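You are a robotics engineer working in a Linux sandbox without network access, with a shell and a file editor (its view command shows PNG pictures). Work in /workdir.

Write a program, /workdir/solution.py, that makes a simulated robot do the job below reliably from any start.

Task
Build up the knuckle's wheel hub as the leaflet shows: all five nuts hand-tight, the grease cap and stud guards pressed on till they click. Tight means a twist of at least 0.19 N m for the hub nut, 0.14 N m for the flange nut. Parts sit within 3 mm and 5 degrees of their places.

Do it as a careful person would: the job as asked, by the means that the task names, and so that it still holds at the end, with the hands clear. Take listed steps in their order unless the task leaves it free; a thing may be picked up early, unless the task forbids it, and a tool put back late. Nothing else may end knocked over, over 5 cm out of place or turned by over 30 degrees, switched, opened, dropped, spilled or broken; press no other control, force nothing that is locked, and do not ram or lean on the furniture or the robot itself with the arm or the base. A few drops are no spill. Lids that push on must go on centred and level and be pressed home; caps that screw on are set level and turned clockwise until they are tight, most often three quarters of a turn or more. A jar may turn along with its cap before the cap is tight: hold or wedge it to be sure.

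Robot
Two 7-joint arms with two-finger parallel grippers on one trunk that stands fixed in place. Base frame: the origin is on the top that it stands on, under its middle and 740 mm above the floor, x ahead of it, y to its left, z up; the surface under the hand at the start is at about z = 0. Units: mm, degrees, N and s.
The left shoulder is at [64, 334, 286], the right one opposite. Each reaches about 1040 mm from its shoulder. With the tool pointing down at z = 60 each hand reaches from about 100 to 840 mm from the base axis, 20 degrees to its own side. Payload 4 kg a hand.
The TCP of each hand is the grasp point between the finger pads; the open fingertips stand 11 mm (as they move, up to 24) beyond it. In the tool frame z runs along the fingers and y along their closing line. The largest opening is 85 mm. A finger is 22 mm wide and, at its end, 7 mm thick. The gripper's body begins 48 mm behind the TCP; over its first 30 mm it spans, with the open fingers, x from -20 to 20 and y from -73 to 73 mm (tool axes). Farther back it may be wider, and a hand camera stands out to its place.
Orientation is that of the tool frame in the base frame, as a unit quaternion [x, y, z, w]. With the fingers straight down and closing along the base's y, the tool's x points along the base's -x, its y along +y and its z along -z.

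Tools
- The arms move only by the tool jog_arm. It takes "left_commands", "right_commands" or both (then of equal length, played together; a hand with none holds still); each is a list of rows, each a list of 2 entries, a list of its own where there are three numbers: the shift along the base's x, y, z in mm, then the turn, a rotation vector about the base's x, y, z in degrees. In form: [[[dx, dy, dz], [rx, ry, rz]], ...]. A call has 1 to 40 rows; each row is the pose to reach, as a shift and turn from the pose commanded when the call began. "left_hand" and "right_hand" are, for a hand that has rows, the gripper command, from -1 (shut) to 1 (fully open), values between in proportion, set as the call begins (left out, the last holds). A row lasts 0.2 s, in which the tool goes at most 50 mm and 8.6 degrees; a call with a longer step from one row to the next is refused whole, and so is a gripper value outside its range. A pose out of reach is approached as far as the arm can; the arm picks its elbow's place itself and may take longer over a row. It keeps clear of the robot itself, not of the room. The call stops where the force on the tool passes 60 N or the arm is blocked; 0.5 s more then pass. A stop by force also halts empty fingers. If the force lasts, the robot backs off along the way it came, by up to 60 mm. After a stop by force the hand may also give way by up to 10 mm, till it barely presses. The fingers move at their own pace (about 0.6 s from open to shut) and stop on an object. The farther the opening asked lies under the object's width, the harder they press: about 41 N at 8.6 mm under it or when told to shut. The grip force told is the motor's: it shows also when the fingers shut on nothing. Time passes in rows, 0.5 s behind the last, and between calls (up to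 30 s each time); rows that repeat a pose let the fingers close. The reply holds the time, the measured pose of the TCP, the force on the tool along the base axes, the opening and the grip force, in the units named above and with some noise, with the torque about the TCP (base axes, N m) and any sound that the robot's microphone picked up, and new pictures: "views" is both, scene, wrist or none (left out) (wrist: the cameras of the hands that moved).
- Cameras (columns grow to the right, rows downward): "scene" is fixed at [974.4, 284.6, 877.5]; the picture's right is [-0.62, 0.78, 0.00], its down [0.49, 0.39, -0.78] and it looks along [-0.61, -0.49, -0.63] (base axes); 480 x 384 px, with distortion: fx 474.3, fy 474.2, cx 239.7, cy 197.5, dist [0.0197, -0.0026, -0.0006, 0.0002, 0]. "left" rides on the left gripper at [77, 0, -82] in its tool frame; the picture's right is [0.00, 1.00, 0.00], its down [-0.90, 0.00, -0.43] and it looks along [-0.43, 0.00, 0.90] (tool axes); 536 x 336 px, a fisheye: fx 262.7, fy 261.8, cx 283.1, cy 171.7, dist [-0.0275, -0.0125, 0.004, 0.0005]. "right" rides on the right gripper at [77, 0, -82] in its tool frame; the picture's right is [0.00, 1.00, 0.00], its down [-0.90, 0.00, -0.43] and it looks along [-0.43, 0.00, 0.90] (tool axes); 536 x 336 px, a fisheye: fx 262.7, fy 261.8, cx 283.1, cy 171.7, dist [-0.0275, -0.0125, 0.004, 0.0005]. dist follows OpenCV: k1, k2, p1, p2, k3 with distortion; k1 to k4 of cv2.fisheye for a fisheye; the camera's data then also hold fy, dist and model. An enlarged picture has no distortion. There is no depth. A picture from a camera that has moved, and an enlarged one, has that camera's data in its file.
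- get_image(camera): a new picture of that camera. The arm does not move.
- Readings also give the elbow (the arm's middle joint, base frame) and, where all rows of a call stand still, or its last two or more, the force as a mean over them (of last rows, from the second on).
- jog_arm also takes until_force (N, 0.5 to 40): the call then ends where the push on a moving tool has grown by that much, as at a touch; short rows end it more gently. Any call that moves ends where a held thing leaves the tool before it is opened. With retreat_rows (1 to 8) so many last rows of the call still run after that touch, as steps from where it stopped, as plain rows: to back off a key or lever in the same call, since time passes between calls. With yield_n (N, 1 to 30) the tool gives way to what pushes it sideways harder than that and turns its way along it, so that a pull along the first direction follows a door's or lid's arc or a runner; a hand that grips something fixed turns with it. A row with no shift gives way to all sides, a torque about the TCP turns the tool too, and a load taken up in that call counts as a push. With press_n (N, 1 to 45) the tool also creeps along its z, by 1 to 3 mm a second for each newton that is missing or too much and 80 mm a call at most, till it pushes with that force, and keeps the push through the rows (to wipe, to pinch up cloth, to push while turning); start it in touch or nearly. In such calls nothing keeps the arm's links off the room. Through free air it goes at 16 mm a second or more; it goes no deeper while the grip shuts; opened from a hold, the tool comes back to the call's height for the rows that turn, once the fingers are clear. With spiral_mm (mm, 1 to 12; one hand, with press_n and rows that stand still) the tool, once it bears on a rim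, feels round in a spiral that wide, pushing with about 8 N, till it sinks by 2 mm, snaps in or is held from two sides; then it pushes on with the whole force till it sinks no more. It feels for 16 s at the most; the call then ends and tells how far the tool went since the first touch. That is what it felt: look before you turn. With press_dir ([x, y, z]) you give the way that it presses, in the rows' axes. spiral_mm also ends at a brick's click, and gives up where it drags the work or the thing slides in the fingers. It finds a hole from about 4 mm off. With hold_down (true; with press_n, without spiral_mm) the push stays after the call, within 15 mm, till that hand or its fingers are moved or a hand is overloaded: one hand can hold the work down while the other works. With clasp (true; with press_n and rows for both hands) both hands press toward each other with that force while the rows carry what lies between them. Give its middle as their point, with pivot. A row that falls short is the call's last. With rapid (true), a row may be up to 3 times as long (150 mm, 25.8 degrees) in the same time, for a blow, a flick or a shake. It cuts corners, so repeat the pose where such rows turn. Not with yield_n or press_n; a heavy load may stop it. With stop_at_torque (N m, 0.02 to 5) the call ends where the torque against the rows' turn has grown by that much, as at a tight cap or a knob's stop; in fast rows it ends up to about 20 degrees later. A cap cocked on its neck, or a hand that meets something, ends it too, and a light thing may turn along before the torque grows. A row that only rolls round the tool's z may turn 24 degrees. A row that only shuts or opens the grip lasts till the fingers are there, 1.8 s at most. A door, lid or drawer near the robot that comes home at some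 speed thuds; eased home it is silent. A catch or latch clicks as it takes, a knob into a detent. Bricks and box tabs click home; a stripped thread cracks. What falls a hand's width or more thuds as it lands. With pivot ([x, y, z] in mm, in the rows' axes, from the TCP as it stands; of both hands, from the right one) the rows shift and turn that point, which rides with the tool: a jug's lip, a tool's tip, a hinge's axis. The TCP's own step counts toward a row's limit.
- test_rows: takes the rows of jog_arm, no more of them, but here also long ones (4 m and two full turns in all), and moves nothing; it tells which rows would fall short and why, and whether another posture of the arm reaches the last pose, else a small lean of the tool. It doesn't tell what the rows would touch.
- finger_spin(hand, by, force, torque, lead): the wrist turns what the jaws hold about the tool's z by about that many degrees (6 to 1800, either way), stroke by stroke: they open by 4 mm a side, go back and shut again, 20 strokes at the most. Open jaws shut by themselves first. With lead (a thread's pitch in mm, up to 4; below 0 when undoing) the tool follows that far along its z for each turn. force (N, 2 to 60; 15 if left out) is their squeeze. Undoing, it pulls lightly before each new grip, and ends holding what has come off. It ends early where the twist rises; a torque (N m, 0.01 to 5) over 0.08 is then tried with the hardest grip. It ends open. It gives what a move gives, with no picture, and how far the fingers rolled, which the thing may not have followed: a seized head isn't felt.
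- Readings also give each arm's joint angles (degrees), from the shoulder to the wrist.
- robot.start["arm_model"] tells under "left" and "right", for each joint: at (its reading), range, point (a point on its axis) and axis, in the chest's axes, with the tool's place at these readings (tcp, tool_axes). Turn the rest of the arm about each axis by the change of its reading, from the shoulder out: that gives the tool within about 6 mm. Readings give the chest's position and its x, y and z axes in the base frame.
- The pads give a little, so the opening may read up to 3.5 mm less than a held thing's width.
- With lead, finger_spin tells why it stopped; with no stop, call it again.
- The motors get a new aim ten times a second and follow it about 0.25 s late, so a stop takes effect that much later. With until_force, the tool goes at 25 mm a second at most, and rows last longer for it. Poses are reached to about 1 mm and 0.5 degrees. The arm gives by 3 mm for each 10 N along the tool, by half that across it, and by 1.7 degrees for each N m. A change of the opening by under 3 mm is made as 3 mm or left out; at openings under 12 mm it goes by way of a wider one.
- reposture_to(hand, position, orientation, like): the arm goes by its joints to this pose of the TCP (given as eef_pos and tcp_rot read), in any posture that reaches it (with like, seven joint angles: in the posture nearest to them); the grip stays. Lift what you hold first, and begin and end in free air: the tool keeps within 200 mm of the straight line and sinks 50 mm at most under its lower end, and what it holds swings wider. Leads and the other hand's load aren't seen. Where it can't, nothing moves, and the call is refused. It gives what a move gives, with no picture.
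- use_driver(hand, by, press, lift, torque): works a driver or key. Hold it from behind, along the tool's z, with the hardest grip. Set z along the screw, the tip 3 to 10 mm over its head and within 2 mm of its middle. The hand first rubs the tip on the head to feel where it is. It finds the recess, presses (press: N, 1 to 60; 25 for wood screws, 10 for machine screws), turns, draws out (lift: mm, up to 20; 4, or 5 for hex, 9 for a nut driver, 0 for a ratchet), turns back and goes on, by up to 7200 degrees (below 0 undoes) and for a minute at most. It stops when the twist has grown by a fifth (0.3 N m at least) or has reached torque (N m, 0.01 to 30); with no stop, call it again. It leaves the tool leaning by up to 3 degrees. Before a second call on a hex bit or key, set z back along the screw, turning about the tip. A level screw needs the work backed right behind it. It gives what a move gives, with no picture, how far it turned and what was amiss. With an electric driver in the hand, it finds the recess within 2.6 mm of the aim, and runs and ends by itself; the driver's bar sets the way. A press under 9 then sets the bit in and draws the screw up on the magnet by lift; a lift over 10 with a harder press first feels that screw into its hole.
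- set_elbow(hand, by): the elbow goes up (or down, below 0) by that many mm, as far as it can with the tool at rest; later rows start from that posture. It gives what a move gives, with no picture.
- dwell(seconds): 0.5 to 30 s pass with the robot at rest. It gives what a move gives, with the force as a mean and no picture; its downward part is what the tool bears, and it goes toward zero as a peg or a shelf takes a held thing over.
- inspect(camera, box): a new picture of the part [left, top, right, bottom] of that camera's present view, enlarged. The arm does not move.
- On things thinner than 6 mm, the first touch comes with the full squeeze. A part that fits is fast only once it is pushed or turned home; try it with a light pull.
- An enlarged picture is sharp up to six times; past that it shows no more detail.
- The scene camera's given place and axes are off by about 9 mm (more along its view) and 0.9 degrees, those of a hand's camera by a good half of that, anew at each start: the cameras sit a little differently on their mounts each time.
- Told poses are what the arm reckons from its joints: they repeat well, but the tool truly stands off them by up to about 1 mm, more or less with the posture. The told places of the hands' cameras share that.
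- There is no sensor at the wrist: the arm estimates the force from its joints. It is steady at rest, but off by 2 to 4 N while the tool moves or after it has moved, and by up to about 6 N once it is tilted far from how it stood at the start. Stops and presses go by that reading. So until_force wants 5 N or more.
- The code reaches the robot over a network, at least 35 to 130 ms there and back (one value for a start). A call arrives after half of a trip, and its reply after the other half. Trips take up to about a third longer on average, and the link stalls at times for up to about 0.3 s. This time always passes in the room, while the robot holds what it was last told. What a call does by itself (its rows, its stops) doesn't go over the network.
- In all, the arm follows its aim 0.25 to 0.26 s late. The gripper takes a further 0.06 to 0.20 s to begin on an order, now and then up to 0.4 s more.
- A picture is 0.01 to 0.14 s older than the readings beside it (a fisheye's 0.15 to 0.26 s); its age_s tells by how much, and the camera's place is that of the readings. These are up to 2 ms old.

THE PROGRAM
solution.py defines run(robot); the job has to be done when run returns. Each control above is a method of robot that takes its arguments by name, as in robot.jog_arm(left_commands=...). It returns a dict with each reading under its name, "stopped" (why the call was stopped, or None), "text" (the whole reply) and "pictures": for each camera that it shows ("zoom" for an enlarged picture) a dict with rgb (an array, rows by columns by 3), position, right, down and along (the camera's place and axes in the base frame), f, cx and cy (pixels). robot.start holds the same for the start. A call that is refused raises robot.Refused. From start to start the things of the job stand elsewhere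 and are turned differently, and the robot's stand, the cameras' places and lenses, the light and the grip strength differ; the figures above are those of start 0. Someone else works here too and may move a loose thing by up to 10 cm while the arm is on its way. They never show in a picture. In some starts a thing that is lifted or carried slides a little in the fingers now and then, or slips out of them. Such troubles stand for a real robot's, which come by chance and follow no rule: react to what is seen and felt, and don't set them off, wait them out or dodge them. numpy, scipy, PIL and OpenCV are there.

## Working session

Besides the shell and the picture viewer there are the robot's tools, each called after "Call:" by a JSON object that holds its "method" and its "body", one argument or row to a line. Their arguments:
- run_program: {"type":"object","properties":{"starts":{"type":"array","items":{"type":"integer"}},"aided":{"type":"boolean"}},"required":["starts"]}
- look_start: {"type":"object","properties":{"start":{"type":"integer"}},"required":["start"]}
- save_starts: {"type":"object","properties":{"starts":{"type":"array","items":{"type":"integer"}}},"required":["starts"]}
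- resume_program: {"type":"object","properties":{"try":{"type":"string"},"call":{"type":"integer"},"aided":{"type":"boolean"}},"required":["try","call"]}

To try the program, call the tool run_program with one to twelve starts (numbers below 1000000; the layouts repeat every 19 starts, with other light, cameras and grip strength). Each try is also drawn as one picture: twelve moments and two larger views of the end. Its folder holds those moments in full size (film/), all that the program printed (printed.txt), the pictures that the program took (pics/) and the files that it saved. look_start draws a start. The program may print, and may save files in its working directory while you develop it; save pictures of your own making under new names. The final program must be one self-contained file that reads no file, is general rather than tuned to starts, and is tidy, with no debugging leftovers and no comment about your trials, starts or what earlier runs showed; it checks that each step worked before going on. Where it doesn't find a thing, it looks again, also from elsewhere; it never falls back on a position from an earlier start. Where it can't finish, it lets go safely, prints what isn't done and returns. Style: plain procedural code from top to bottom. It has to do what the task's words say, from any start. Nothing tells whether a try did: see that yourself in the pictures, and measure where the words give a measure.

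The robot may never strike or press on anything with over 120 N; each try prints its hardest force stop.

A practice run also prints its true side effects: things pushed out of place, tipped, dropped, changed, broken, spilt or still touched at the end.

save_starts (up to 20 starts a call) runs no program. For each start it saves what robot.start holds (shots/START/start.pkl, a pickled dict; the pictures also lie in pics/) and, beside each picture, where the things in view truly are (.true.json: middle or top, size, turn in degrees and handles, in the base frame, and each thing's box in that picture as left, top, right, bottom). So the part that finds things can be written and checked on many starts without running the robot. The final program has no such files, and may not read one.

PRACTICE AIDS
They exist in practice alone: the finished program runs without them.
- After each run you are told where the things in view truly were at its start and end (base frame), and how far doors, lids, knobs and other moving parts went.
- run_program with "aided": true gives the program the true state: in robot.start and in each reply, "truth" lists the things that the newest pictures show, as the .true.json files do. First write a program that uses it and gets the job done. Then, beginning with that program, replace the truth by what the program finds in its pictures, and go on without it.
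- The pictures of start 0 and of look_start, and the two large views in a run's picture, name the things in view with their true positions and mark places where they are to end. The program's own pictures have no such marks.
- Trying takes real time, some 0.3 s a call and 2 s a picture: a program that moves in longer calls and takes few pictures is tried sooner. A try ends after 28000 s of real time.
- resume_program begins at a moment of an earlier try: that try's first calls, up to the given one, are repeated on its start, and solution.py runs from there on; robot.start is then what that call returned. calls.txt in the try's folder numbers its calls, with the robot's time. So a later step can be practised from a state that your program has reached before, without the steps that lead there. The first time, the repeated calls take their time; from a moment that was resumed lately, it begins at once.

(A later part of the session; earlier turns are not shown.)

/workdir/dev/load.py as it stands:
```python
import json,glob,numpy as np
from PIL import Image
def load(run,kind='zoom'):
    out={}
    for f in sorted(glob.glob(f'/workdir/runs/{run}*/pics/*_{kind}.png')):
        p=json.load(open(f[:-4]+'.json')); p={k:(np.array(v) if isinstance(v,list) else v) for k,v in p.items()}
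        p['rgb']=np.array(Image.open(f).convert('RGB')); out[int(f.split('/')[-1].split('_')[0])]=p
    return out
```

```bash
cd /workdir; ls runs; for d in runs/01[3-9]* runs/02*; do echo $d; grep -E '^(wall|K |\[\[)' $d/printed.txt | tr '\n' ' ' | sed 's/\(\.[0-9][0-9]\)[0-9]*/\1/g' | cut -c1-400; echo; done
```

```text
002_start1
003_start1
004_start1
005_start1
006_start1
007_start1
008_start1
009_start1
010_start1
011_start1
012_start1
013_start0
013_start1
013_start11
013_start12
013_start2
013_start6
013_start8
013_start9
runs/013_start0
wall 12.54 K [ 315.54 -301.58   -6.67] -0.73 wall 13.68 [[0.00, -0.90, -0.42, 75.36], [1.0, 0.00, 0.00, -2.19], [0.00, -0.42, 0.90, -87.61], [0.0, 0.0, 0.0, 1.0]] [ 3.14e+02 -3.00e+02 -2.02e-02] -0.02 wall 34.29 wall 60.83 

runs/013_start1
wall 15.83 K [ 323.46 -293.75    -7.12] -0.61 wall 17.06 [[0.00, -0.89, -0.43, 73.41], [0.99, 0.00, 0.00, 1.52], [-0.00, -0.43, 0.89, -87.40], [0.0, 0.0, 0.0, 1.0]] [ 3.14e+02 -3.00e+02 -4.71e-02] -0.15 wall 40.69 wall 69.83 

runs/013_start11
wall 12.81 K [ 317.39 -298.70   -1.87] 0.20 wall 14.26 [[-0.00, -0.90, -0.43, 78.89], [0.99, -0.01, 0.00, -0.90], [-0.00, -0.43, 0.90, -82.15], [0.0, 0.0, 0.0, 1.0]] [ 3.15e+02 -3.00e+02 -2.07e-02] -0.15 wall 39.68 wall 67.96 

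runs/013_start12
wall 15.24 K [ 314.57 -297.81   -1.26] -0.23 wall 17.09 [[0.00, -0.90, -0.42, 77.82], [1.0, -0.00, 0.00, -1.48], [-0.00, -0.42, 0.90, -81.72], [0.0, 0.0, 0.0, 1.0]] [ 3.15e+02 -2.99e+02 -5.25e-02] -0.03 wall 37.15 wall 66.90 

runs/013_start2
wall 17.36 K [ 314.53 -195.56    -5.05] -0.75 wall 18.66 [[0.00, -0.90, -0.42, 82.95], [0.99, -0.00, 0.01, 0.02], [-0.01, -0.42, 0.90, -93.22], [0.0, 0.0, 0.0, 1.0]] [ 3.14e+02 -1.99e+02 -4.57e-02] -0.01 wall 43.26 

runs/013_start6
wall 14.90 K [ 312.00 -294.45   -6.44] 0.36 wall 16.30 [[-0.00, -0.90, -0.43, 84.21], [0.99, -0.00, 0.00, 1.39], [-0.00, -0.43, 0.90, -87.15], [0.0, 0.0, 0.0, 1.0]] [ 3.14e+02 -2.99e+02 -5.20e-02] 0.02 wall 36.94 wall 64.86 

runs/013_start8
wall 15.26 K [ 315.09  -249.79   -3.20 ] 0.23 wall 16.82 [[-0.00, -0.90, -0.43, 81.49], [1.0, 0.00, -0.00, 2.03], [0.00, -0.43, 0.90, -83.31], [0.0, 0.0, 0.0, 1.0]] [ 3.15e+02 -2.49e+02 -1.25e-02] 0.11 wall 37.40 wall 65.02 

runs/013_start9
wall 15.49 K [ 3.16e+02 -3.05e+02 -1.61e-01] -0.10 wall 16.75 [[0.00, -0.90, -0.43, 78.12], [1.0, 0.00, -0.00, -2.65], [0.00, -0.43, 0.90, -80.91], [0.0, 0.0, 0.0, 1.0]] [ 3.14e+02 -3.00e+02 -4.87e-02] 0.00 wall 39.63 wall 66.67 

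runs/02*
grep: runs/02*/printed.txt: No such file or directory
```

```bash
cd /workdir && ls && wc -l src/* dev/* && cat src/00_head.py src/02_frames.py src/05_shapes.py src/07_models.py
```

```text
dev
pics
runs
shots
solution.py
src
start0
v
   16 src/00_head.py
   56 src/02_frames.py
  125 src/05_shapes.py
   59 src/07_models.py
  104 src/10_motion.py
  160 src/20_camera.py
   32 src/30_knuckle.py
   49 dev/base0.py
   72 dev/cal0.py
   47 dev/core.py
    8 dev/load.py
   63 dev/meas.py
   47 dev/mech_common.py
   43 dev/rings.py
   16 dev/sheet.py
    2 dev/show.sh
   33 dev/t1.py
   28 dev/t2.py
   29 dev/t3.py
    1 dev/x1.npy
  990 total
import cv2
import numpy as np
from scipy.optimize import least_squares
from scipy.spatial import cKDTree
from scipy.spatial.transform import Rotation as Rot

X, Y, Z = np.eye(3)
FLIP = np.diag([1.0, -1.0, -1.0])

SHOULDER = {'left': np.array([60.0, 330.0, 285.7]), 'right': np.array([60.0, -330.0, 285.7])}
UPPER_ARM, FOREARM, WRIST_TO_TCP = 420.8, 314.4, 309.5
JOINT_LIMITS = np.array([175, 126, 175, 145, 175, 117, 175])

world = {}
readings = {}

# ---------------------------------------------------------------- frames

def turn(axis, degrees):
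    """Rotation matrix about an axis."""
    axis = np.asarray(axis, float)
    return Rot.from_rotvec(axis / np.linalg.norm(axis) * degrees, degrees=True).as_matrix()


def frame(place=(0, 0, 0), axes=np.eye(3)):
    pose = np.eye(4)
    pose[:3, :3], pose[:3, 3] = axes, place
    return pose


def upright(x, y, z=0.0, yaw=0.0):
    return frame([x, y, z], turn(Z, yaw))


def facing_down(yaw, lean=0.0):
    """Tool axes with the camera toward yaw and the wrist leaning that way by lean."""
    return turn(Z, yaw) @ turn(Y, lean) @ FLIP


def shifted(pose, shift):
    return frame(pose[:3, 3] + shift, pose[:3, :3])


def placed(pose, points):
    return np.asarray(points, float) @ pose[:3, :3].T + pose[:3, 3]


def wrapped(degrees, period=360.0):
    return (degrees + period / 2) % period - period / 2


def heading(vector):
    return np.degrees(np.arctan2(vector[1], vector[0]))


def angle_between(a, b):
    return np.degrees(np.arctan2(np.linalg.norm(np.cross(a, b)), np.dot(a, b)))


def tipping(start, end):
    """The shortest rotation that takes one direction into another."""
    axis = np.cross(start, end)
    if np.linalg.norm(axis) < 1e-9:
        axis = np.cross(start, X if abs(start[0]) < 0.9 else Y)
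    return turn(axis, angle_between(start, end))


def gap(a, b):
    """Distance and angle between two poses."""
    return np.linalg.norm(a[:3, 3] - b[:3, 3]), np.degrees(Rot.from_matrix(a[:3, :3].T @ b[:3, :3]).magnitude())


# ---------------------------------------------------------------- shapes

def lathe(profile, at=(0, 0)):
    """A round piece from (radius, height) pairs, bottom to top."""
    radii, heights = np.array(profile, float).T
    return dict(at=np.array(at, float), radii=radii, heights=heights)


def rod(radius, low, high, at=(0, 0)):
    return lathe([(radius, low), (radius, high)], at)


def prism(corners, low, high):
    """An upright piece over the convex hull of the corners."""
    corners = cv2.convexHull(np.array(corners, np.float32))[:, 0].astype(float)
    sides = np.roll(corners, -1, 0) - corners
    normals = sides[:, ::-1] * [1, -1] / np.linalg.norm(sides, axis=1)[:, None]
    return dict(corners=corners, normals=normals, limits=(normals * corners).sum(1), heights=np.array([low, high], float))


def block(x0, x1, y0, y1, low, high):
    return prism([(x0, y0), (x1, y0), (x1, y1), (x0, y1)], low, high)


def circle(radius, count, at=(0, 0), first=0.0, span=None):
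    angles = np.radians(first + (np.arange(count) * 360 / count if span is None else np.linspace(0, span, count)))
    return np.array(at) + radius * np.stack([np.cos(angles), np.sin(angles)], 1)


def four(x, y):
    return [(x, y), (-x, y), (-x, -y), (x, -y)]


def within(piece, points):
    z = points[..., 2]
    hit = (z >= piece['heights'][0]) & (z <= piece['heights'][-1])
    flat = points[hit][:, :2]
    if 'radii' in piece:
        hit[hit] = np.hypot(*(flat - piece['at']).T) <= np.interp(z[hit], piece['heights'], piece['radii'])
    else:
        hit[hit] = (flat @ piece['normals'].T <= piece['limits']).all(1)
    return hit


def solid_at(shape, points):
    hit = np.any([within(piece, points) for piece in shape['pieces']], 0)
    for hole in shape['holes']:
        hit[hit] = ~within(hole, points[hit])
    return hit


def corners_of(piece):
    if 'radii' in piece:
        return np.array([(*c, z) for r, z in zip(piece['radii'], piece['heights']) for c in circle(r, 24, piece['at'])])
    return np.array([(*c, z) for z in piece['heights'] for c in piece['corners']])


def lines_of(piece, spacing):
    """Points on the rims and corners of a piece, each with its tangent."""
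    rows = []
    if 'radii' in piece:
        for radius, z in zip(piece['radii'], piece['heights']):
            rows += [(*(piece['at'] + radius * c), z, -c[1], c[0], 0)
                     for c in circle(1, max(16, int(2 * np.pi * radius / spacing)), first=z)]
        return np.array(rows)
    low, high = piece['heights']
    for k, (a, b) in enumerate(zip(piece['corners'], np.roll(piece['corners'], -1, 0))):
        length = np.linalg.norm(b - a)
        count = max(1, round(length / spacing))
        rows += [(*(a + (b - a) * (i + 0.5) / count), z, *((b - a) / length), 0) for i in range(count) for z in (low, high)]
        if piece['normals'][k] @ piece['normals'][k - 1] < 0.8:
            rows += [(*a, z, 0, 0, 1) for z in np.arange(low + spacing / 2, high, spacing)]
    return np.array(rows)


def make_shape(pieces, holes=(), spacing=1.0, **facts):
    """A solid with its creases, and a cloud of points that fills it."""
    shape = dict(pieces=pieces, holes=holes, spacing=spacing, **facts)
    lines = np.vstack([lines_of(piece, spacing) for piece in [*pieces, *holes]])
    points, tangents = lines[:, :3], lines[:, 3:]
    across = np.cross(tangents, np.where(np.abs(tangents[:, 2:]) > 0.9, X, Z))
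    ring = circle(1, 24, first=7.5)
    around = ring[:, :1, None] * across + ring[:, 1:, None] * np.cross(tangents, across)
    full = solid_at(shape, points + 0.15 * around)
    share = full.mean(0)
    crease = (share > 0.1) & (share < 0.9) & (np.abs(share - 0.5) > 0.06)
    outward = (around * ~full[..., None]).sum(0)[crease]
    shape['creases'] = points[crease], tangents[crease], outward / np.linalg.norm(outward, axis=1)[:, None]
    shape['hull'] = np.vstack([corners_of(piece) for piece in pieces])
    low, high = shape['hull'].min(0), shape['hull'].max(0)
    cell = np.minimum(np.minimum(4.0, 2 * spacing), (high - low) / 10)
    grid = np.stack(np.meshgrid(*[np.arange(a + c / 2, b, c) for a, b, c in zip(low, high, cell)]), -1).reshape(-1, 3)
    shape['filling'] = grid[solid_at(shape, grid)]
    shape['middle'], shape['size'] = (low + high) / 2, high - low
    return shape


def edges_from(shape, eye):
    """The creases and outlines that an eye (in the shape's frame) sees, as points and tangents."""
    points, tangents, outward = ([part] for part in shape['creases'])
    for piece in shape['pieces']:
        if 'radii' not in piece:
            continue
        toward = eye[:2] - piece['at']
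        for k in np.flatnonzero(np.diff(piece['radii']) == 0):
            radius = piece['radii'][k]
            z = np.arange(piece['heights'][k] + shape['spacing'] / 2, piece['heights'][k + 1], shape['spacing'])
            if radius >= np.linalg.norm(toward):
                continue
            spread = np.degrees(np.arccos(radius / np.linalg.norm(toward)))
            for side in circle(1, 2, first=heading(toward) - spread, span=2 * spread):
                points.append(np.c_[np.tile(piece['at'] + radius * side, (len(z), 1)), z])
                tangents.append(np.tile(Z, (len(z), 1)))
                outward.append(np.tile([*side, 0], (len(z), 1)))
    points, tangents, outward = np.vstack(points), np.vstack(tangents), np.vstack(outward)
    rays = (eye - points) / np.linalg.norm(eye - points, axis=1)[:, None]
    steps = np.geomspace(0.3, np.linalg.norm(shape['size']), 40)
    seen = ~solid_at(shape, points + 0.12 * outward + steps[:, None, None] * rays).any(0)
    seen &= np.abs((rays * tangents).sum(1)) < 0.97
    return points[seen], tangents[seen]


def cloud_of(shape, pose):
    return placed(pose, np.vstack([shape['creases'][0][::2], shape['filling']]))


# ---------------------------------------------------------------- the things of the job

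def eared(radius, ears, ear_radius, root, low, high):
    """A round flange with tapering ears."""
    return [rod(radius, low, high)] + [
        prism([*circle(ear_radius, 20, at), *circle(root, 2, first=heading(at) + 90)], low, high) for at in ears]


def hexagon(across_flats, low, high, at=(0, 0), first=0.0):
    return prism(circle(across_flats / np.sqrt(3), 6, at, first), low, high)


STUDS = four(36, 43)
WHEEL_STUDS = four(34.6, 34.6)

SHAPES = {
    'spindle': make_shape(
        [lathe([(11, 232), (11, 271), (8, 275.8), (8, 290.3), (6.6, 292)])]
        + [lathe([(5, 232), (5, 250.2), (3.6, 252)], at) for at in STUDS]),
    'bush': make_shape(
        [lathe([(4.6, 0), (5.6, 1), (5.6, 20), (10, 20), (10, 29.2), (9.2, 30)])], [rod(3.2, 0, 30)], colour='bronze'),
    'sensor': make_shape(
        [lathe([(3.7, 0), (3.7, 14), (8, 14), (8, 26.4), (6, 28), (6, 38)])], [rod(3.8, 30, 38)], colour='blue'),
    'shield': make_shape(
        [rod(68, 0, 2), prism([(0, 0), *circle(99.2, 33, first=50, span=160)], 0, 16)],
        [rod(39, 0, 2), rod(96.8, 2, 16)] + [rod(5.7, 0, 2, at[::-1]) for at in STUDS], 2.5, colour='dark'),
    'bearing': make_shape(
        [lathe([(31, 0), (31, 25.3), (26, 25.3), (26, 43), (25.2, 44), (21.7, 44), (21.7, 47.2), (21.1, 48)])]
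        + eared(39, [at[::-1] for at in STUDS], 12, 24, 25.3, 30.6),
        [rod(18.5, 0, 48)] + [rod(5.7, 25.3, 30.6, at[::-1]) for at in STUDS], 2.0, colour='grey'),
    'flange nut': make_shape([rod(10.5, 0, 1.4), hexagon(16.2, 1.4, 13, first=30)], [rod(5.8, 0, 13)], colour='grey'),
    'seal': make_shape([rod(28.5, 0, 8)], [rod(22, 0, 8)], 2.0, colour='red'),
    'hub': make_shape(
        [lathe([(18, 0), (18, 46), (23, 46), (23, 61.2), (22.2, 62), (19, 62), (19, 65.7)])]
        + eared(30.6, WHEEL_STUDS, 10.2, 19.5, 46, 52) + [lathe([(6, 52), (6, 74.2), (4.6, 76)], at) for at in WHEEL_STUDS],
        [rod(11.5, 0, 64), rod(17.2, 64, 65.7)], 2.0, colour='grey'),
    'washer': make_shape([rod(16, 0, 3)], [rod(8.5, 0, 3)], 1.5, colour='grey'),
    'hub nut': make_shape([hexagon(24, 0, 13, first=30)], [rod(8.6, 0, 13)], colour='brass'),
    'cap': make_shape([lathe([(21.6, 0), (21.6, 21), (20, 24)])], [rod(19.6, 0, 20)], 1.5, colour='grey'),
    'guard': make_shape([lathe([(8.6, 0), (8.6, 23), (8, 25)])], [rod(6, 0, 22)], colour='yellow'),
}


def tip_reach(width):
    """How far the fingertips stand beyond the TCP at this opening."""
    return 24.2 - 0.94 * (57.15 - np.sqrt(57.15 ** 2 - (width / 2 - 4.9) ** 2))


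def gripper_boxes(width):
    """The hand as boxes in the tool frame: low and high corners."""
    half, tip = width / 2, tip_reach(width)
    finger = [(11, half, half + 7, tip - 38, tip), (11, half, half + 13.5, tip - 46, tip - 6),
              (15, half - 1, half + 26, tip - 50, tip - 39), (16, half - 1, min(half + 43, 74), tip - 66, tip - 45),
              (20, half - 1, min(half + 58, 74), -80, tip - 64)]
    boxes = [[(-x, min(s * a, s * b), low), (x, max(s * a, s * b), high)] for x, a, b, low, high in finger for s in (1, -1)]
    return np.array(boxes + [[(-20, -45, -102), (20, 45, -48)], [(-56, -20, -125), (-20, 20, -84)],
                             [(30, -24, -130), (101, 24, -84)], [(30, -48, -180), (82, 48, -148)]])
```

```bash
cd /workdir && cat src/10_motion.py src/20_camera.py src/30_knuckle.py
```

```text
# ---------------------------------------------------------------- arms

def act(control, **arguments):
    reply = getattr(world['robot'], control)(**arguments)
    readings.update(reply)
    return reply


def tool(hand):
    return frame(readings[hand + '_eef_pos'], Rot.from_quat(readings[hand + '_tcp_rot']).as_matrix())


def opening(hand):
    return readings[hand + '_opening']


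def wrist_of(pose):
    return pose[:3, 3] - WRIST_TO_TCP * pose[:3, 2]


def joints_for(hand, pose):
    """Joint angles with the elbow up, and the least room to a joint limit in degrees."""
    side = 1 if hand == 'right' else -1
    reach = wrist_of(pose) - SHOULDER[hand]
    length, swing = np.linalg.norm(reach), heading(reach)
    if not 200 < length < UPPER_ARM + FOREARM - 3:
        return None, -90.0
    lift = np.degrees(np.arccos((UPPER_ARM ** 2 + length ** 2 - FOREARM ** 2) / (2 * UPPER_ARM * length)))
    bend = np.degrees(np.arccos((length ** 2 - UPPER_ARM ** 2 - FOREARM ** 2) / (2 * UPPER_ARM * FOREARM)))
    pitch = angle_between(Z, reach) - lift
    rest = (turn(Z, swing) @ turn(Y, pitch + bend)).T @ pose[:3, :3] @ turn(Z, 180)
    twist = wrapped(heading(rest[:, 2]), 180.0)
    rest = turn(Z, -twist) @ rest
    nod = np.degrees(np.arctan2(rest[0, 2], rest[2, 2]))
    roll = heading((turn(Y, -nod) @ rest)[:, 0])
    angles = np.array([side * swing, pitch, 0, bend, -side * twist, nod, -side * roll])
    return angles, np.min(JOINT_LIMITS - np.abs(angles))


def arm_terms(hand, pose):
    """A pose as the arm sees it: swing, reach and height of the wrist, lean and roll of the tool."""
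    reach = wrist_of(pose) - SHOULDER[hand]
    swing = heading(reach)
    axes = turn(Z, -swing) @ pose[:3, :3]
    lean = tipping(-Z, axes[:, 2])
    return np.array([swing, np.hypot(*reach[:2]), reach[2], *Rot.from_matrix(lean).as_rotvec()[:2],
                     heading((lean.T @ axes)[:, 0])])


def pose_from(hand, terms):
    axes = turn(Z, terms[0]) @ Rot.from_rotvec([terms[3], terms[4], 0]).as_matrix() @ facing_down(terms[5])
    wrist = SHOULDER[hand] + turn(Z, terms[0]) @ [terms[1], 0, terms[2]]
    return frame(wrist + WRIST_TO_TCP * axes[:, 2], axes)


def line(start, end, step=46.0, swing=8.0):
    """Poses along the straight way from start to end."""
    distance, angle = gap(start, end)
    count = int(max(1, np.ceil(distance / step), np.ceil(angle / swing)))
    spin = Rot.from_matrix(end[:3, :3] @ start[:3, :3].T).as_rotvec()
    return [frame(start[:3, 3] + (end[:3, 3] - start[:3, 3]) * k / count,
                  Rot.from_rotvec(spin * k / count).as_matrix() @ start[:3, :3]) for k in range(1, count + 1)]


def arc(hand, start, end):
    """Poses round the shoulder from start to end; the last joint never passes its limit."""
    a, b = arm_terms(hand, start), arm_terms(hand, end)
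    count = max(1, len(line(start, end)))
    while True:
        poses = [start] + [pose_from(hand, a + (b - a) * k / count) for k in range(1, count + 1)]
        steps = np.array([gap(p, q) for p, q in zip(poses, poses[1:])]).max(0) / [47.0, 8.2]
        if steps.max() <= 1:
            return poses[1:]
        count = int(np.ceil(count * steps.max()))


def follow(hand, poses, width=None, **options):
    """Takes the tool through the poses. Gives the last reply; a stop ends the way."""
    if width is not None:
        options[hand + '_hand'] = float(np.clip(width / 42.5 - 1, -1, 1))
    start = tool(hand)
    for first in range(0, len(poses), 40):
        rows = [[(pose[:3, 3] - start[:3, 3]).tolist(),
                 Rot.from_matrix(pose[:3, :3] @ start[:3, :3].T).as_rotvec(degrees=True).tolist()]
                for pose in poses[first:first + 40]]
        reply = act('jog_arm', **{hand + '_commands': rows}, **options)
        if reply['stopped']:
            break
        start = poses[first + len(rows) - 1]
    return reply


def go(hand, pose, step=46.0, rest=0, **options):
    return follow(hand, line(tool(hand), pose, step) + [pose] * rest, **options)


def set_jaws(hand, width):
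    return follow(hand, [tool(hand)], width)


def reposture(hand, pose):
    return act('reposture_to', hand=hand, position=pose[:3, 3].tolist(),
               orientation=Rot.from_matrix(pose[:3, :3]).as_quat().tolist(), like=joints_for(hand, pose)[0].tolist())

# ---------------------------------------------------------------- the hand's camera

def project(view, points):
    local = (points - view['pose'][:3, 3]) @ view['pose'][:3, :3]
    return view['centre'] + view['f'] * local[..., :2] / np.maximum(local[..., 2:], 1.0)


def outline_mask(view, point_sets, grow=2):
    mask = np.zeros(view['rgb'].shape[:2], np.uint8)
    for points in point_sets:
        pixels = np.clip(project(view, points), -5000, 5000).round().astype(np.int32)
        cv2.fillConvexPoly(mask, cv2.convexHull(pixels), 1)
    return cv2.dilate(mask, np.ones((2 * grow + 1,) * 2)) > 0


def shape_mask(view, shape, pose, grow=2):
    return outline_mask(view, [placed(pose, corners_of(piece)) for piece in shape['pieces']], grow)


def aim_view(view):
    """Sets the camera's pose from the mount, and masks the fingers."""
    view['pose'] = view['tool'] @ world['mount']
    corners = [[(x, y, z) for x in box[:, 0] for y in box[:, 1] for z in box[:, 2]]
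               for box in gripper_boxes(view['opening'])[:11]]
    view['fingers'] = outline_mask(view, [placed(view['tool'], box) for box in corners])


def make_view(picture, pose, width):
    tone = np.log(picture['rgb'].astype(np.float32) + 16)
    view = dict(rgb=picture['rgb'], tone=cv2.GaussianBlur(tone, (0, 0), 0.9), f=picture['f'],
                centre=np.array([picture['cx'], picture['cy']]), tool=pose, opening=width)
    aim_view(view)
    return view


def lookup(image, pixels, outside):
    column, row = np.round(pixels[..., 0]).astype(int), np.round(pixels[..., 1]).astype(int)
    inside = (column >= 2) & (row >= 2) & (column < image.shape[1] - 2) & (row < image.shape[0] - 2)
    return np.where(inside, image[row * inside, column * inside], outside)


def visible_edges(view, shape, pose, hidden):
    """The edges of a shape that show in a view, in the shape's frame, and their share of all that face it."""
    points, tangents = edges_from(shape, placed(np.linalg.inv(pose), view['pose'][:3, 3]))
    shown = ~lookup(hidden, project(view, placed(pose, points)), True)
    return points[shown], tangents[shown], shown.mean() if len(shown) else 0.0


def edge_pulls(view, pose, points, tangents, reach):
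    """For each edge point: how far across the nearest edge of the picture lies (pixels), how much that
    counts, and how the point's pixel moves with a shift of the point."""
    spots = placed(pose, points)
    pixels = project(view, spots)
    slopes = np.stack([(project(view, spots + 0.01 * axis) - pixels) / 0.01 for axis in (X, Y, Z)], 2)
    along = np.einsum('nij,nj->ni', slopes, tangents @ pose[:3, :3].T)
    normal = along[:, ::-1] * [1, -1] / np.linalg.norm(along, axis=1)[:, None]
    offsets = np.arange(-reach - 1, reach + 1.01, 0.5)
    probes = (pixels[:, None] + offsets[:, None] * normal[:, None]).astype(np.float32)
    sideways = (1.5 * normal[:, None, ::-1] * [1, -1]).astype(np.float32)
    tones = sum(cv2.remap(view['tone'], probes + k * sideways, None, cv2.INTER_LINEAR, borderMode=cv2.BORDER_REPLICATE)
                for k in (-1, 0, 1)) / 3
    steep = np.linalg.norm(tones[:, 2:] - tones[:, :-2], axis=2)
    before, here, after = steep[:, :-2], steep[:, 1:-1], steep[:, 2:]
    offsets = offsets[2:-2]
    merit = ((here >= before) & (here > after)) * np.minimum(here / 0.06, 1) * np.exp(-(offsets / reach) ** 2)
    best, rows = merit.argmax(1), np.arange(len(spots))
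    before, here, after = before[rows, best], here[rows, best], after[rows, best]
    fine = np.clip((before - after) / (2 * (before - 2 * here + after) - 1e-9), -1, 1)
    weight = (merit[rows, best] > 0) * np.clip((here - 0.015) / 0.05, 0, 1)
    return offsets[best] + 0.5 * fine, weight, np.einsum('ni,nij->nj', normal, slopes)


def nudged(pose, step, centre):
    """The pose after a small shift and a small turn (radians) about a centre."""
    spin = Rot.from_rotvec(step[3:]).as_matrix()
    return frame(centre + step[:3] + spin @ (pose[:3, 3] - centre), spin @ pose[:3, :3])


def fit(view, shape, pose, play, hidden, reach=2.5, axes=np.eye(3)):
    """Moves a shape onto its edges in the view. Play is how far it may be off, along and about the axes
    (mm, degrees); reach is how far edges are sought (mm). Gives the pose and the share of edges that agree."""
    scale = view['f'] / np.linalg.norm(placed(pose, shape['middle']) - view['pose'][:3, 3])
    freedom = np.kron(np.eye(2), axes) * np.r_[play[:3], np.radians(play[3:])]
    moved = np.zeros(6)
    for turn_count, pixels in enumerate(np.geomspace(max(reach * scale, 2.0), 1.5, 8)):
        if turn_count % 3 == 0:
            points, tangents, _ = visible_edges(view, shape, pose, hidden)
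        if len(points) < 12:
            return pose, 0.0
        centre = placed(pose, shape['middle'])
        pull, weight, slope = edge_pulls(view, pose, points, tangents, np.ceil(2 * pixels) / 2)
        rows = np.c_[slope, np.cross(placed(pose, points) - centre, slope)] @ freedom
        step = np.zeros(6)
        for _ in range(4):
            trust = 0.15 * weight / (1 + ((pull - rows @ step) / (0.4 * pixels)) ** 2)
            step = np.linalg.solve(rows.T @ (rows * trust[:, None]) + np.eye(6), rows.T @ (trust * pull) - moved)
        moved += step
        pose = nudged(pose, freedom @ step, centre)
    return pose, float(np.mean(weight * np.exp(-0.5 * (pull - rows @ step) ** 2)))


def grain(view):
    """The direction of the picture's edges as a double angle, as long as the edge is strong (1 at most)."""
    if 'grain' not in view:
        dx, dy = (cv2.Sobel(view['tone'], cv2.CV_32F, *order, scale=1 / 8) for order in ((1, 0), (0, 1)))
        energy = cv2.GaussianBlur(np.dstack([(dx * dx - dy * dy).sum(2), (2 * dx * dy).sum(2)]), (0, 0), 0.8)
        size = np.linalg.norm(energy, axis=2) + 1e-9
        view['grain'] = (energy[..., 0] + 1j * energy[..., 1]) / size * np.clip((np.sqrt(size) - 0.01) / 0.04, 0, 1)
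    return view['grain']


def sweep(view, shape, pose, shifts, hidden, keep=40):
    """Tries a pose at many shifts; gives the best shifts and how well the edges agree there."""
    middle = shifted(pose, shifts.mean(0))
    points, tangents = edges_from(shape, placed(np.linalg.inv(middle), view['pose'][:3, 3]))
    chosen = np.random.default_rng(0).permutation(len(points))[:96]
    points, tangents = placed(pose, points[chosen]), tangents[chosen] @ pose[:3, :3].T
    along = project(view, points + shifts.mean(0) + tangents) - project(view, points + shifts.mean(0))
    wanted = -np.exp(-2j * np.arctan2(along[:, 1], along[:, 0]))
    field = np.where(hidden, np.nan, grain(view))
    total = np.zeros(len(shifts))
    for first in range(0, len(points), 16):
        found = lookup(field, project(view, points[first:first + 16] + shifts[:, None]), np.nan)
        agree = np.maximum((found * wanted[first:first + 16]).real, 0) ** 2 / (np.abs(found) + 1e-6)
        total += np.nan_to_num(agree, nan=0.25).sum(1)
        best = np.argsort(-total)[:max(keep, len(total) // 4)]
        shifts, total = shifts[best], total[best]
    return shifts[:keep], total[:keep] / len(points)


def grid(centre, half, step):
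    span = np.arange(-(half // step), half // step + 1) * step
    return np.stack(np.meshgrid(centre[0] + span, centre[1] + span, [0.0]), -1).reshape(-1, 3)


def camera_pose(aim, distance, axes, ray=(-0.3, 0.0, 0.954)):
    """The tool's pose from which the camera sees a point at that distance, along that ray of the tool."""
    return frame(aim - axes @ (world['mount'][:3, 3] + distance * np.array(ray)), axes)


def box_round(points, pose, least=30):
    """The part of the fisheye picture that holds the points."""
    lens = world['lens']
    local = placed(np.linalg.inv(pose @ world['mount']), points)
    off = np.hypot(local[:, 0], local[:, 1]) + 1e-9
    angle = np.arctan2(off, local[:, 2])
    bent = angle * np.polyval([*lens['dist'][::-1], 1], angle ** 2)
    pixels = [lens['cx'], lens['cy']] + local[:, :2] * (bent / off)[:, None] * [lens['f'], lens['fy']]
    size = np.array(lens['rgb'].shape[1::-1])
    low, high = np.clip(pixels.min(0), 0, size), np.clip(pixels.max(0), 0, size)
    half = np.maximum((high - low) / 2, least)
    centre = np.clip((low + high) / 2, half, size - half)
    return [int(v) for v in (*(centre - half), *(centre + half))]


def look(points=None, box=None):
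    """An enlarged picture of the right hand's camera that holds the points."""
    reply = act('inspect', camera='right', box=box or box_round(np.asarray(points), tool('right')))
    return make_view(reply['pictures']['zoom'], tool('right'), opening('right'))


# ---------------------------------------------------------------- finding the knuckle, and the camera's true mount

def spot_knuckle(view):
    """The pose of the knuckle by its spindle and studs, or None."""
    camera = view['pose']
    below = camera[:3, 3] + camera[:3, :3] @ [*((268 - view['centre']) / view['f']), 1] * (camera[2, 3] - 260)
    guesses = []
    for yaw in range(-12, 13, 3):
        shifts, scores = sweep(view, SHAPES['spindle'], upright(0, 0, 0, yaw), grid(below, 130, 1.2), view['fingers'])
        guesses += [(scores[k], upright(*shifts[k], yaw)) for k in (0, 5)]
    fits = [fit(view, SHAPES['spindle'], pose, [4, 4, 6, 1, 1, 2], view['fingers'])
            for _, pose in sorted(guesses, key=lambda guess: -guess[0])[:5]]
    pose, agreement = max(fits, key=lambda result: result[1])
    return pose if agreement > 0.4 else None


def solve_mount(sightings, knuckle):
    """The camera's mount and the knuckle's pose that explain all sightings (tool pose, knuckle in the camera)."""
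    def guess(x):
        return (world['mount'] @ frame(x[:3], Rot.from_rotvec(x[3:6], degrees=True).as_matrix()),
                upright(knuckle[0, 3] + x[6], knuckle[1, 3] + x[7], x[8], heading(knuckle[:3, 0]) + x[9]))

    def misses(x):
        mount, pose = guess(x)
        errors = [np.linalg.inv(pose) @ hand @ mount @ seen for hand, seen in sightings]
        return np.concatenate([np.r_[(placed(e, 260 * Z) - 260 * Z) / [0.4, 0.4, 0.6],
                                     Rot.from_matrix(e[:3, :3]).as_rotvec(degrees=True) / [0.2, 0.2, 0.1]]
                               for e in errors] + [x / [6, 6, 6, 1, 1, 1, 20, 20, 0.3, 3]])

    return guess(least_squares(misses, np.zeros(10), loss='soft_l1').x)
```

```bash
cd /workdir && cat dev/core.py dev/mech_common.py dev/t3.py dev/sheet.py dev/show.sh
```

```text
import glob,sys,pickle,time,json
sys.path.insert(0,'/workdir/dev')
exec(''.join(open(f).read() for f in sorted(glob.glob('/workdir/src/*.py'))))
from sheet import sheet
np.set_printoptions(precision=2,suppress=True,linewidth=170)
NOM=frame([77,0,-82],Rot.from_matrix(np.array([[0,1,0],[-.9033,0,-.429],[-.429,0,.9033]]).T).as_matrix())
def mount_from(x): return NOM@frame(x[:3],Rot.from_rotvec(x[3:6],degrees=True).as_matrix())
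def mount_to(M):
    D=np.linalg.inv(NOM)@M; return np.r_[D[:3,3],Rot.from_matrix(D[:3,:3]).as_rotvec(degrees=True)]
world["mount"]=mount_from([0.87,5.43,-3.4,-0.53,0.72,-0.43])
def V(e):
    s=e['state'];h=e['hand']
    return make_view(e['pic'],frame(s[h+'_eef_pos'],Rot.from_quat(s[h+'_tcp_rot']).as_matrix()),s[h+'_opening'])
def L(run): return [e for e in pickle.load(open(glob.glob(f'/workdir/runs/{run}*/log.pkl')[0],'rb')) if e['box'] is not None]
def overlay(v,items,scale=1,mask=None,crop=None):
    im=cv2.resize((255*(v['rgb']/255.)**.8).astype(np.uint8),None,fx=scale,fy=scale,interpolation=cv2.INTER_CUBIC)
    if mask is not None:
        m=cv2.resize(mask.astype(np.uint8),None,fx=scale,fy=scale,interpolation=cv2.INTER_NEAREST)
        im[cv2.morphologyEx(m,cv2.MORPH_GRADIENT,np.ones((2,2)))>0]=(0,160,255)
    U=[]
    for sh,P in items:
        sh=SHAPES[sh] if isinstance(sh,str) else sh
        p,t,_=visible_edges(v,sh,P,np.zeros_like(v['fingers']) if mask is None else mask)
        for u in project(v,placed(P,p)):
            q=np.round((u+.5)*scale-.5).astype(int); U.append(q); im[q[1]:q[1]+1+(scale>1),q[0]:q[0]+1+(scale>1)]=(255,0,0) if sh.get('colour') not in('red','bronze') else (0,255,0)
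    if crop and U:
        U=np.array(U); c=(U.min(0)+U.max(0))//2; r=int((U.max(0)-U.min(0)).max()*.56)
        im=cv2.resize(cv2.getRectSubPix(im,(2*r,2*r),(float(c[0]),float(c[1]))),(crop,crop),interpolation=cv2.INTER_AREA)
    return im
def pr(P):
    return np.r_[P[:3,3],heading(P[:3,0]),angle_between(P[:3,2],Z)]
from load import load
def V6(p):
    R=Rot.from_matrix(np.array([p[k] for k in('right','down','along')]).T).as_matrix()
    return make_view(p,frame(p['position'],R)@np.linalg.inv(NOM),85)
TR={'shield':[upright(255,-596.5,0,-2)],'bearing':[upright(405,-465,0,-82)],'seal':[upright(410,-659)],'hub':[upright(409,-74,0,98)],'washer':[upright(215,85,12)],
 'bush':[upright(485,-288),upright(80,-175)],'sensor':[upright(195,176)],'flange nut':[upright(158,-145,0,40),upright(244,10,0,-170),upright(294,-160,0,-123),upright(450,162,0,-13)],
 'hub nut':[upright(314,173,0,-91)],'cap':[upright(420,-288)],'guard':[upright(281,-61),upright(373,92)]}
def part_views():
    out={}
    vs=[V6(p) for p in load('006').values() if p['rgb'].shape[0]==536]+[V(e) for e in L('007') if e['pic']['rgb'].shape[0]==536]
    for v in vs:
        for k,Ps in TR.items():
            for P in Ps:
                u=project(v,placed(P,SHAPES[k]['hull']))
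                if u.min()>-40 and u.max()<576 and np.ptp(u,axis=0).max()>150: out.setdefault(k,[]).append((v,P))
    return out

import pickle
LOG=[]
_act=act
def act(control,**a):
    r=_act(control,**a)
    if control not in('inspect','get_image'):
        h=a.get('hand') or ('left' if 'left_commands' in a else 'right')
        extra={k:v for k,v in a.items() if not k.endswith('commands') and k not in('hand','like','position','orientation')}
        world['n']=world.get('n',0)+1
        print(world['n'],control,extra,'t',r['clock'],r[h+'_eef_pos'],'F',r[h+'_force'],'T',r[h+'_torque'],'op',r[h+'_opening'],r[h+'_gripper_force'],'q',np.round(r[h+'_joint angles']).astype(int).tolist(),'STOP' if r['stopped'] else '',r['stopped'] or '')
        if control=='finger_spin' or any(k in a for k in('press_n','until_force','stop_at_torque')):
            print('    TEXT',' | '.join(l for l in r['text'].split('\n') if not l.startswith(('left','right','chest','clock'))))
    else: world['n']=world.get('n',0)+1
    return r
def snap(h,box=(190,110,380,300),tag=''):
    r=act('inspect',camera=h,box=list(box)); LOG.append(dict(tag=tag,hand=h,pic=r['pictures']['zoom'],state={k:v for k,v in readings.items() if k!='pictures'},box=box))
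    print(world['n'],'pic',tag)
def travel(h,T,z=420,width=None):
    a=tool(h); up=shifted(a,[0,0,max(0,z-a[2,3])]); over=shifted(T,[0,0,max(0,z-T[2,3])])
    return follow(h,line(a,up)+arc(h,up,over)+line(over,T),width)
def best_yaw(h,p,yaws,lean=0):
    return max(yaws,key=lambda y:-abs(arm_terms(h,frame(p,facing_down(y,lean)))[5]))
def pick(h,P,G,w,opn,close=0,z=420,tag=''):
    T=P@G
    travel(h,shifted(T,[0,0,60]),z,opn)
    go(h,T,step=20,rest=1)
    set_jaws(h,close)
    snap(h,tag=tag+' grip')
    return np.linalg.inv(P)@tool(h)
def grip(tipz,w,yaw=0,lean=0):
    R=facing_down(yaw,lean)
    return frame(np.array([0,0,tipz])-tip_reach(w)*R[:,2],R)
K=upright(313.6,-300.2)
_follow=follow
def follow(h,poses,width=None,**o):
    for p in poses[-1:]:
        if joints_for(h,p)[1]<0: raise RuntimeError('unreachable %s %s'%(p[:3,3],joints_for(h,p)))
    r=_follow(h,poses,width,**o)
    if not o and (r['stopped'] or gap(tool(h),poses[-1])[0]>12):
        print(r['text']); pickle.dump(LOG,open('log.pkl','wb')); raise RuntimeError('did not arrive')
    return r
def truth(*names):
    for t in readings.get('truth',[]):
        if any(n in t['name'] for n in names) and t['centre'][2]>100: print('   TRUTH',t['name'],t['centre'],t['yaw'],t['tilt'],t['foot_top_z'])
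def look(h,Xp,yaw,lean,dist=200,half=45,tag='',z=360):
    R=facing_down(yaw,lean); travel(h,frame(np.array(Xp)-R@([77,0,-82]+dist*np.array([-.33,0,.944])),R),z); snap(h,(283-half,145-half,283+half,145+half),tag)
import time
_look=look
def look_(points=None,box=None,tag=''):
    v=LOOK(points,box); LOG.append(dict(tag=tag,hand='right',pic=readings['pictures']['zoom'],state={k:x for k,x in readings.items() if k!='pictures'},box=1)); return v
def run(robot):
    t0=time.time()
    world['robot']=robot; readings.update(robot.start); h='right'
    world['lens']=robot.start['pictures']['right']
    world['mount']=frame([77,0,-82],Rot.from_matrix(np.array([[0,1,0],[-.9033,0,-.429],[-.429,0,.9033]]).T).as_matrix())
    reposture('left',frame([220,540,400],facing_down(55)))
    reposture(h,frame([310,-255,470],facing_down(0)))
    follow(h,[tool(h)]); v=look_(box=[153,0,413,215],tag='K0'); print('wall',time.time()-t0)
    K=spot_knuckle(v); print('K',K[:3,3],heading(K[:3,0])); print('wall',time.time()-t0)
    S=[(v['tool'],np.linalg.inv(v['pose'])@K)]
    c=placed(K,260*Z)
    for yaw,lean,dist,ray in [(-100,0,190,(-.3,0,.954)),(-30,0,260,(0,.45,.893)),(0,0,190,(-.33,0,.944)),(0,0,260,(0,-.45,.893)),(60,20,200,(-.3,0,.954)),(140,0,190,(-.3,0,.954))]:
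        T=camera_pose(c,dist,facing_down(yaw,lean),ray); follow(h,arc(h,tool(h),T)+[T]*2)
        v=look_(placed(K,SHAPES['spindle']['hull']*[1.25,1.25,1]),tag='K')
        P=K
        sh,sc=sweep(v,SHAPES['spindle'],K,grid([0,0],16,.6),v['fingers']); P=shifted(K,sh[0])
        P,q=fit(v,SHAPES['spindle'],P,[4,4,6,1,1,1],v['fingers'],3); P,q=fit(v,SHAPES['spindle'],P,[4,4,6,1,1,1],v['fingers'],1); print(P[:3,3],q)
        S.append((v['tool'],np.linalg.inv(v['pose'])@P))
        world['mount'],K=solve_mount(S,K)
    print(world['mount'].round(4).tolist(),K[:3,3],heading(K[:3,0])); LOG[0]['mount']=world['mount']; LOG[0]['K']=K
    print('wall',time.time()-t0)
    for x,y,z,yaw,lean in [(190,-270,400,100,0),(180,-90,400,60,0),(170,130,400,75,0),(410,110,390,52,0),(430,-60,400,35,0),(300,-90,360,80,15),(480,-300,400,5,5),(330,-560,400,-40,0),(400,-640,400,-45,0),(190,-640,400,-70,0)]:
        travel(h,frame([x,y,z],facing_down(yaw,lean)),400); look_(box=[173,0,393,210],tag='S')
    print('wall',time.time()-t0)
    pickle.dump(LOG,open('log.pkl','wb'))
import sys,glob,numpy as np
from PIL import Image, ImageDraw
def sheet(ims,out,cols=3,scale=1.0,labels=None):
    ims=[Image.fromarray(i) if isinstance(i,np.ndarray) else i for i in ims]
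    w=int(max(i.width for i in ims)*scale);h=int(max(i.height for i in ims)*scale)
    rows=(len(ims)+cols-1)//cols
    S=Image.new('RGB',(w*cols,h*rows))
    for k,i in enumerate(ims):
        i=i.convert('RGB').resize((int(i.width*scale),int(i.height*scale)),Image.LANCZOS)
        if labels: ImageDraw.Draw(i).text((3,3),str(labels[k]),fill=(255,255,0))
        S.paste(i,((k%cols)*w,(k//cols)*h))
    S.save(out)
if __name__=='__main__':
    out,cols,scale=sys.argv[1],int(sys.argv[2]),float(sys.argv[3])
    fs=sys.argv[4:]
    sheet([Image.open(f) for f in fs],out,cols,scale,[f.split('/')[-1] for f in fs])
#!/bin/bash
cat $1/printed.txt | sed 's/ T \[[^]]*\]//; s/; the commanded pose is now the measured one//g; s/STOP stopped.*/STOP/; s/ q \[[^]]*\]//; s/jog_arm //; s/right_hand/rh/; s/\(\.[0-9][0-9]\)[0-9]*/\1/g' | grep -v '^    TEXT $' | cut -c1-200
```

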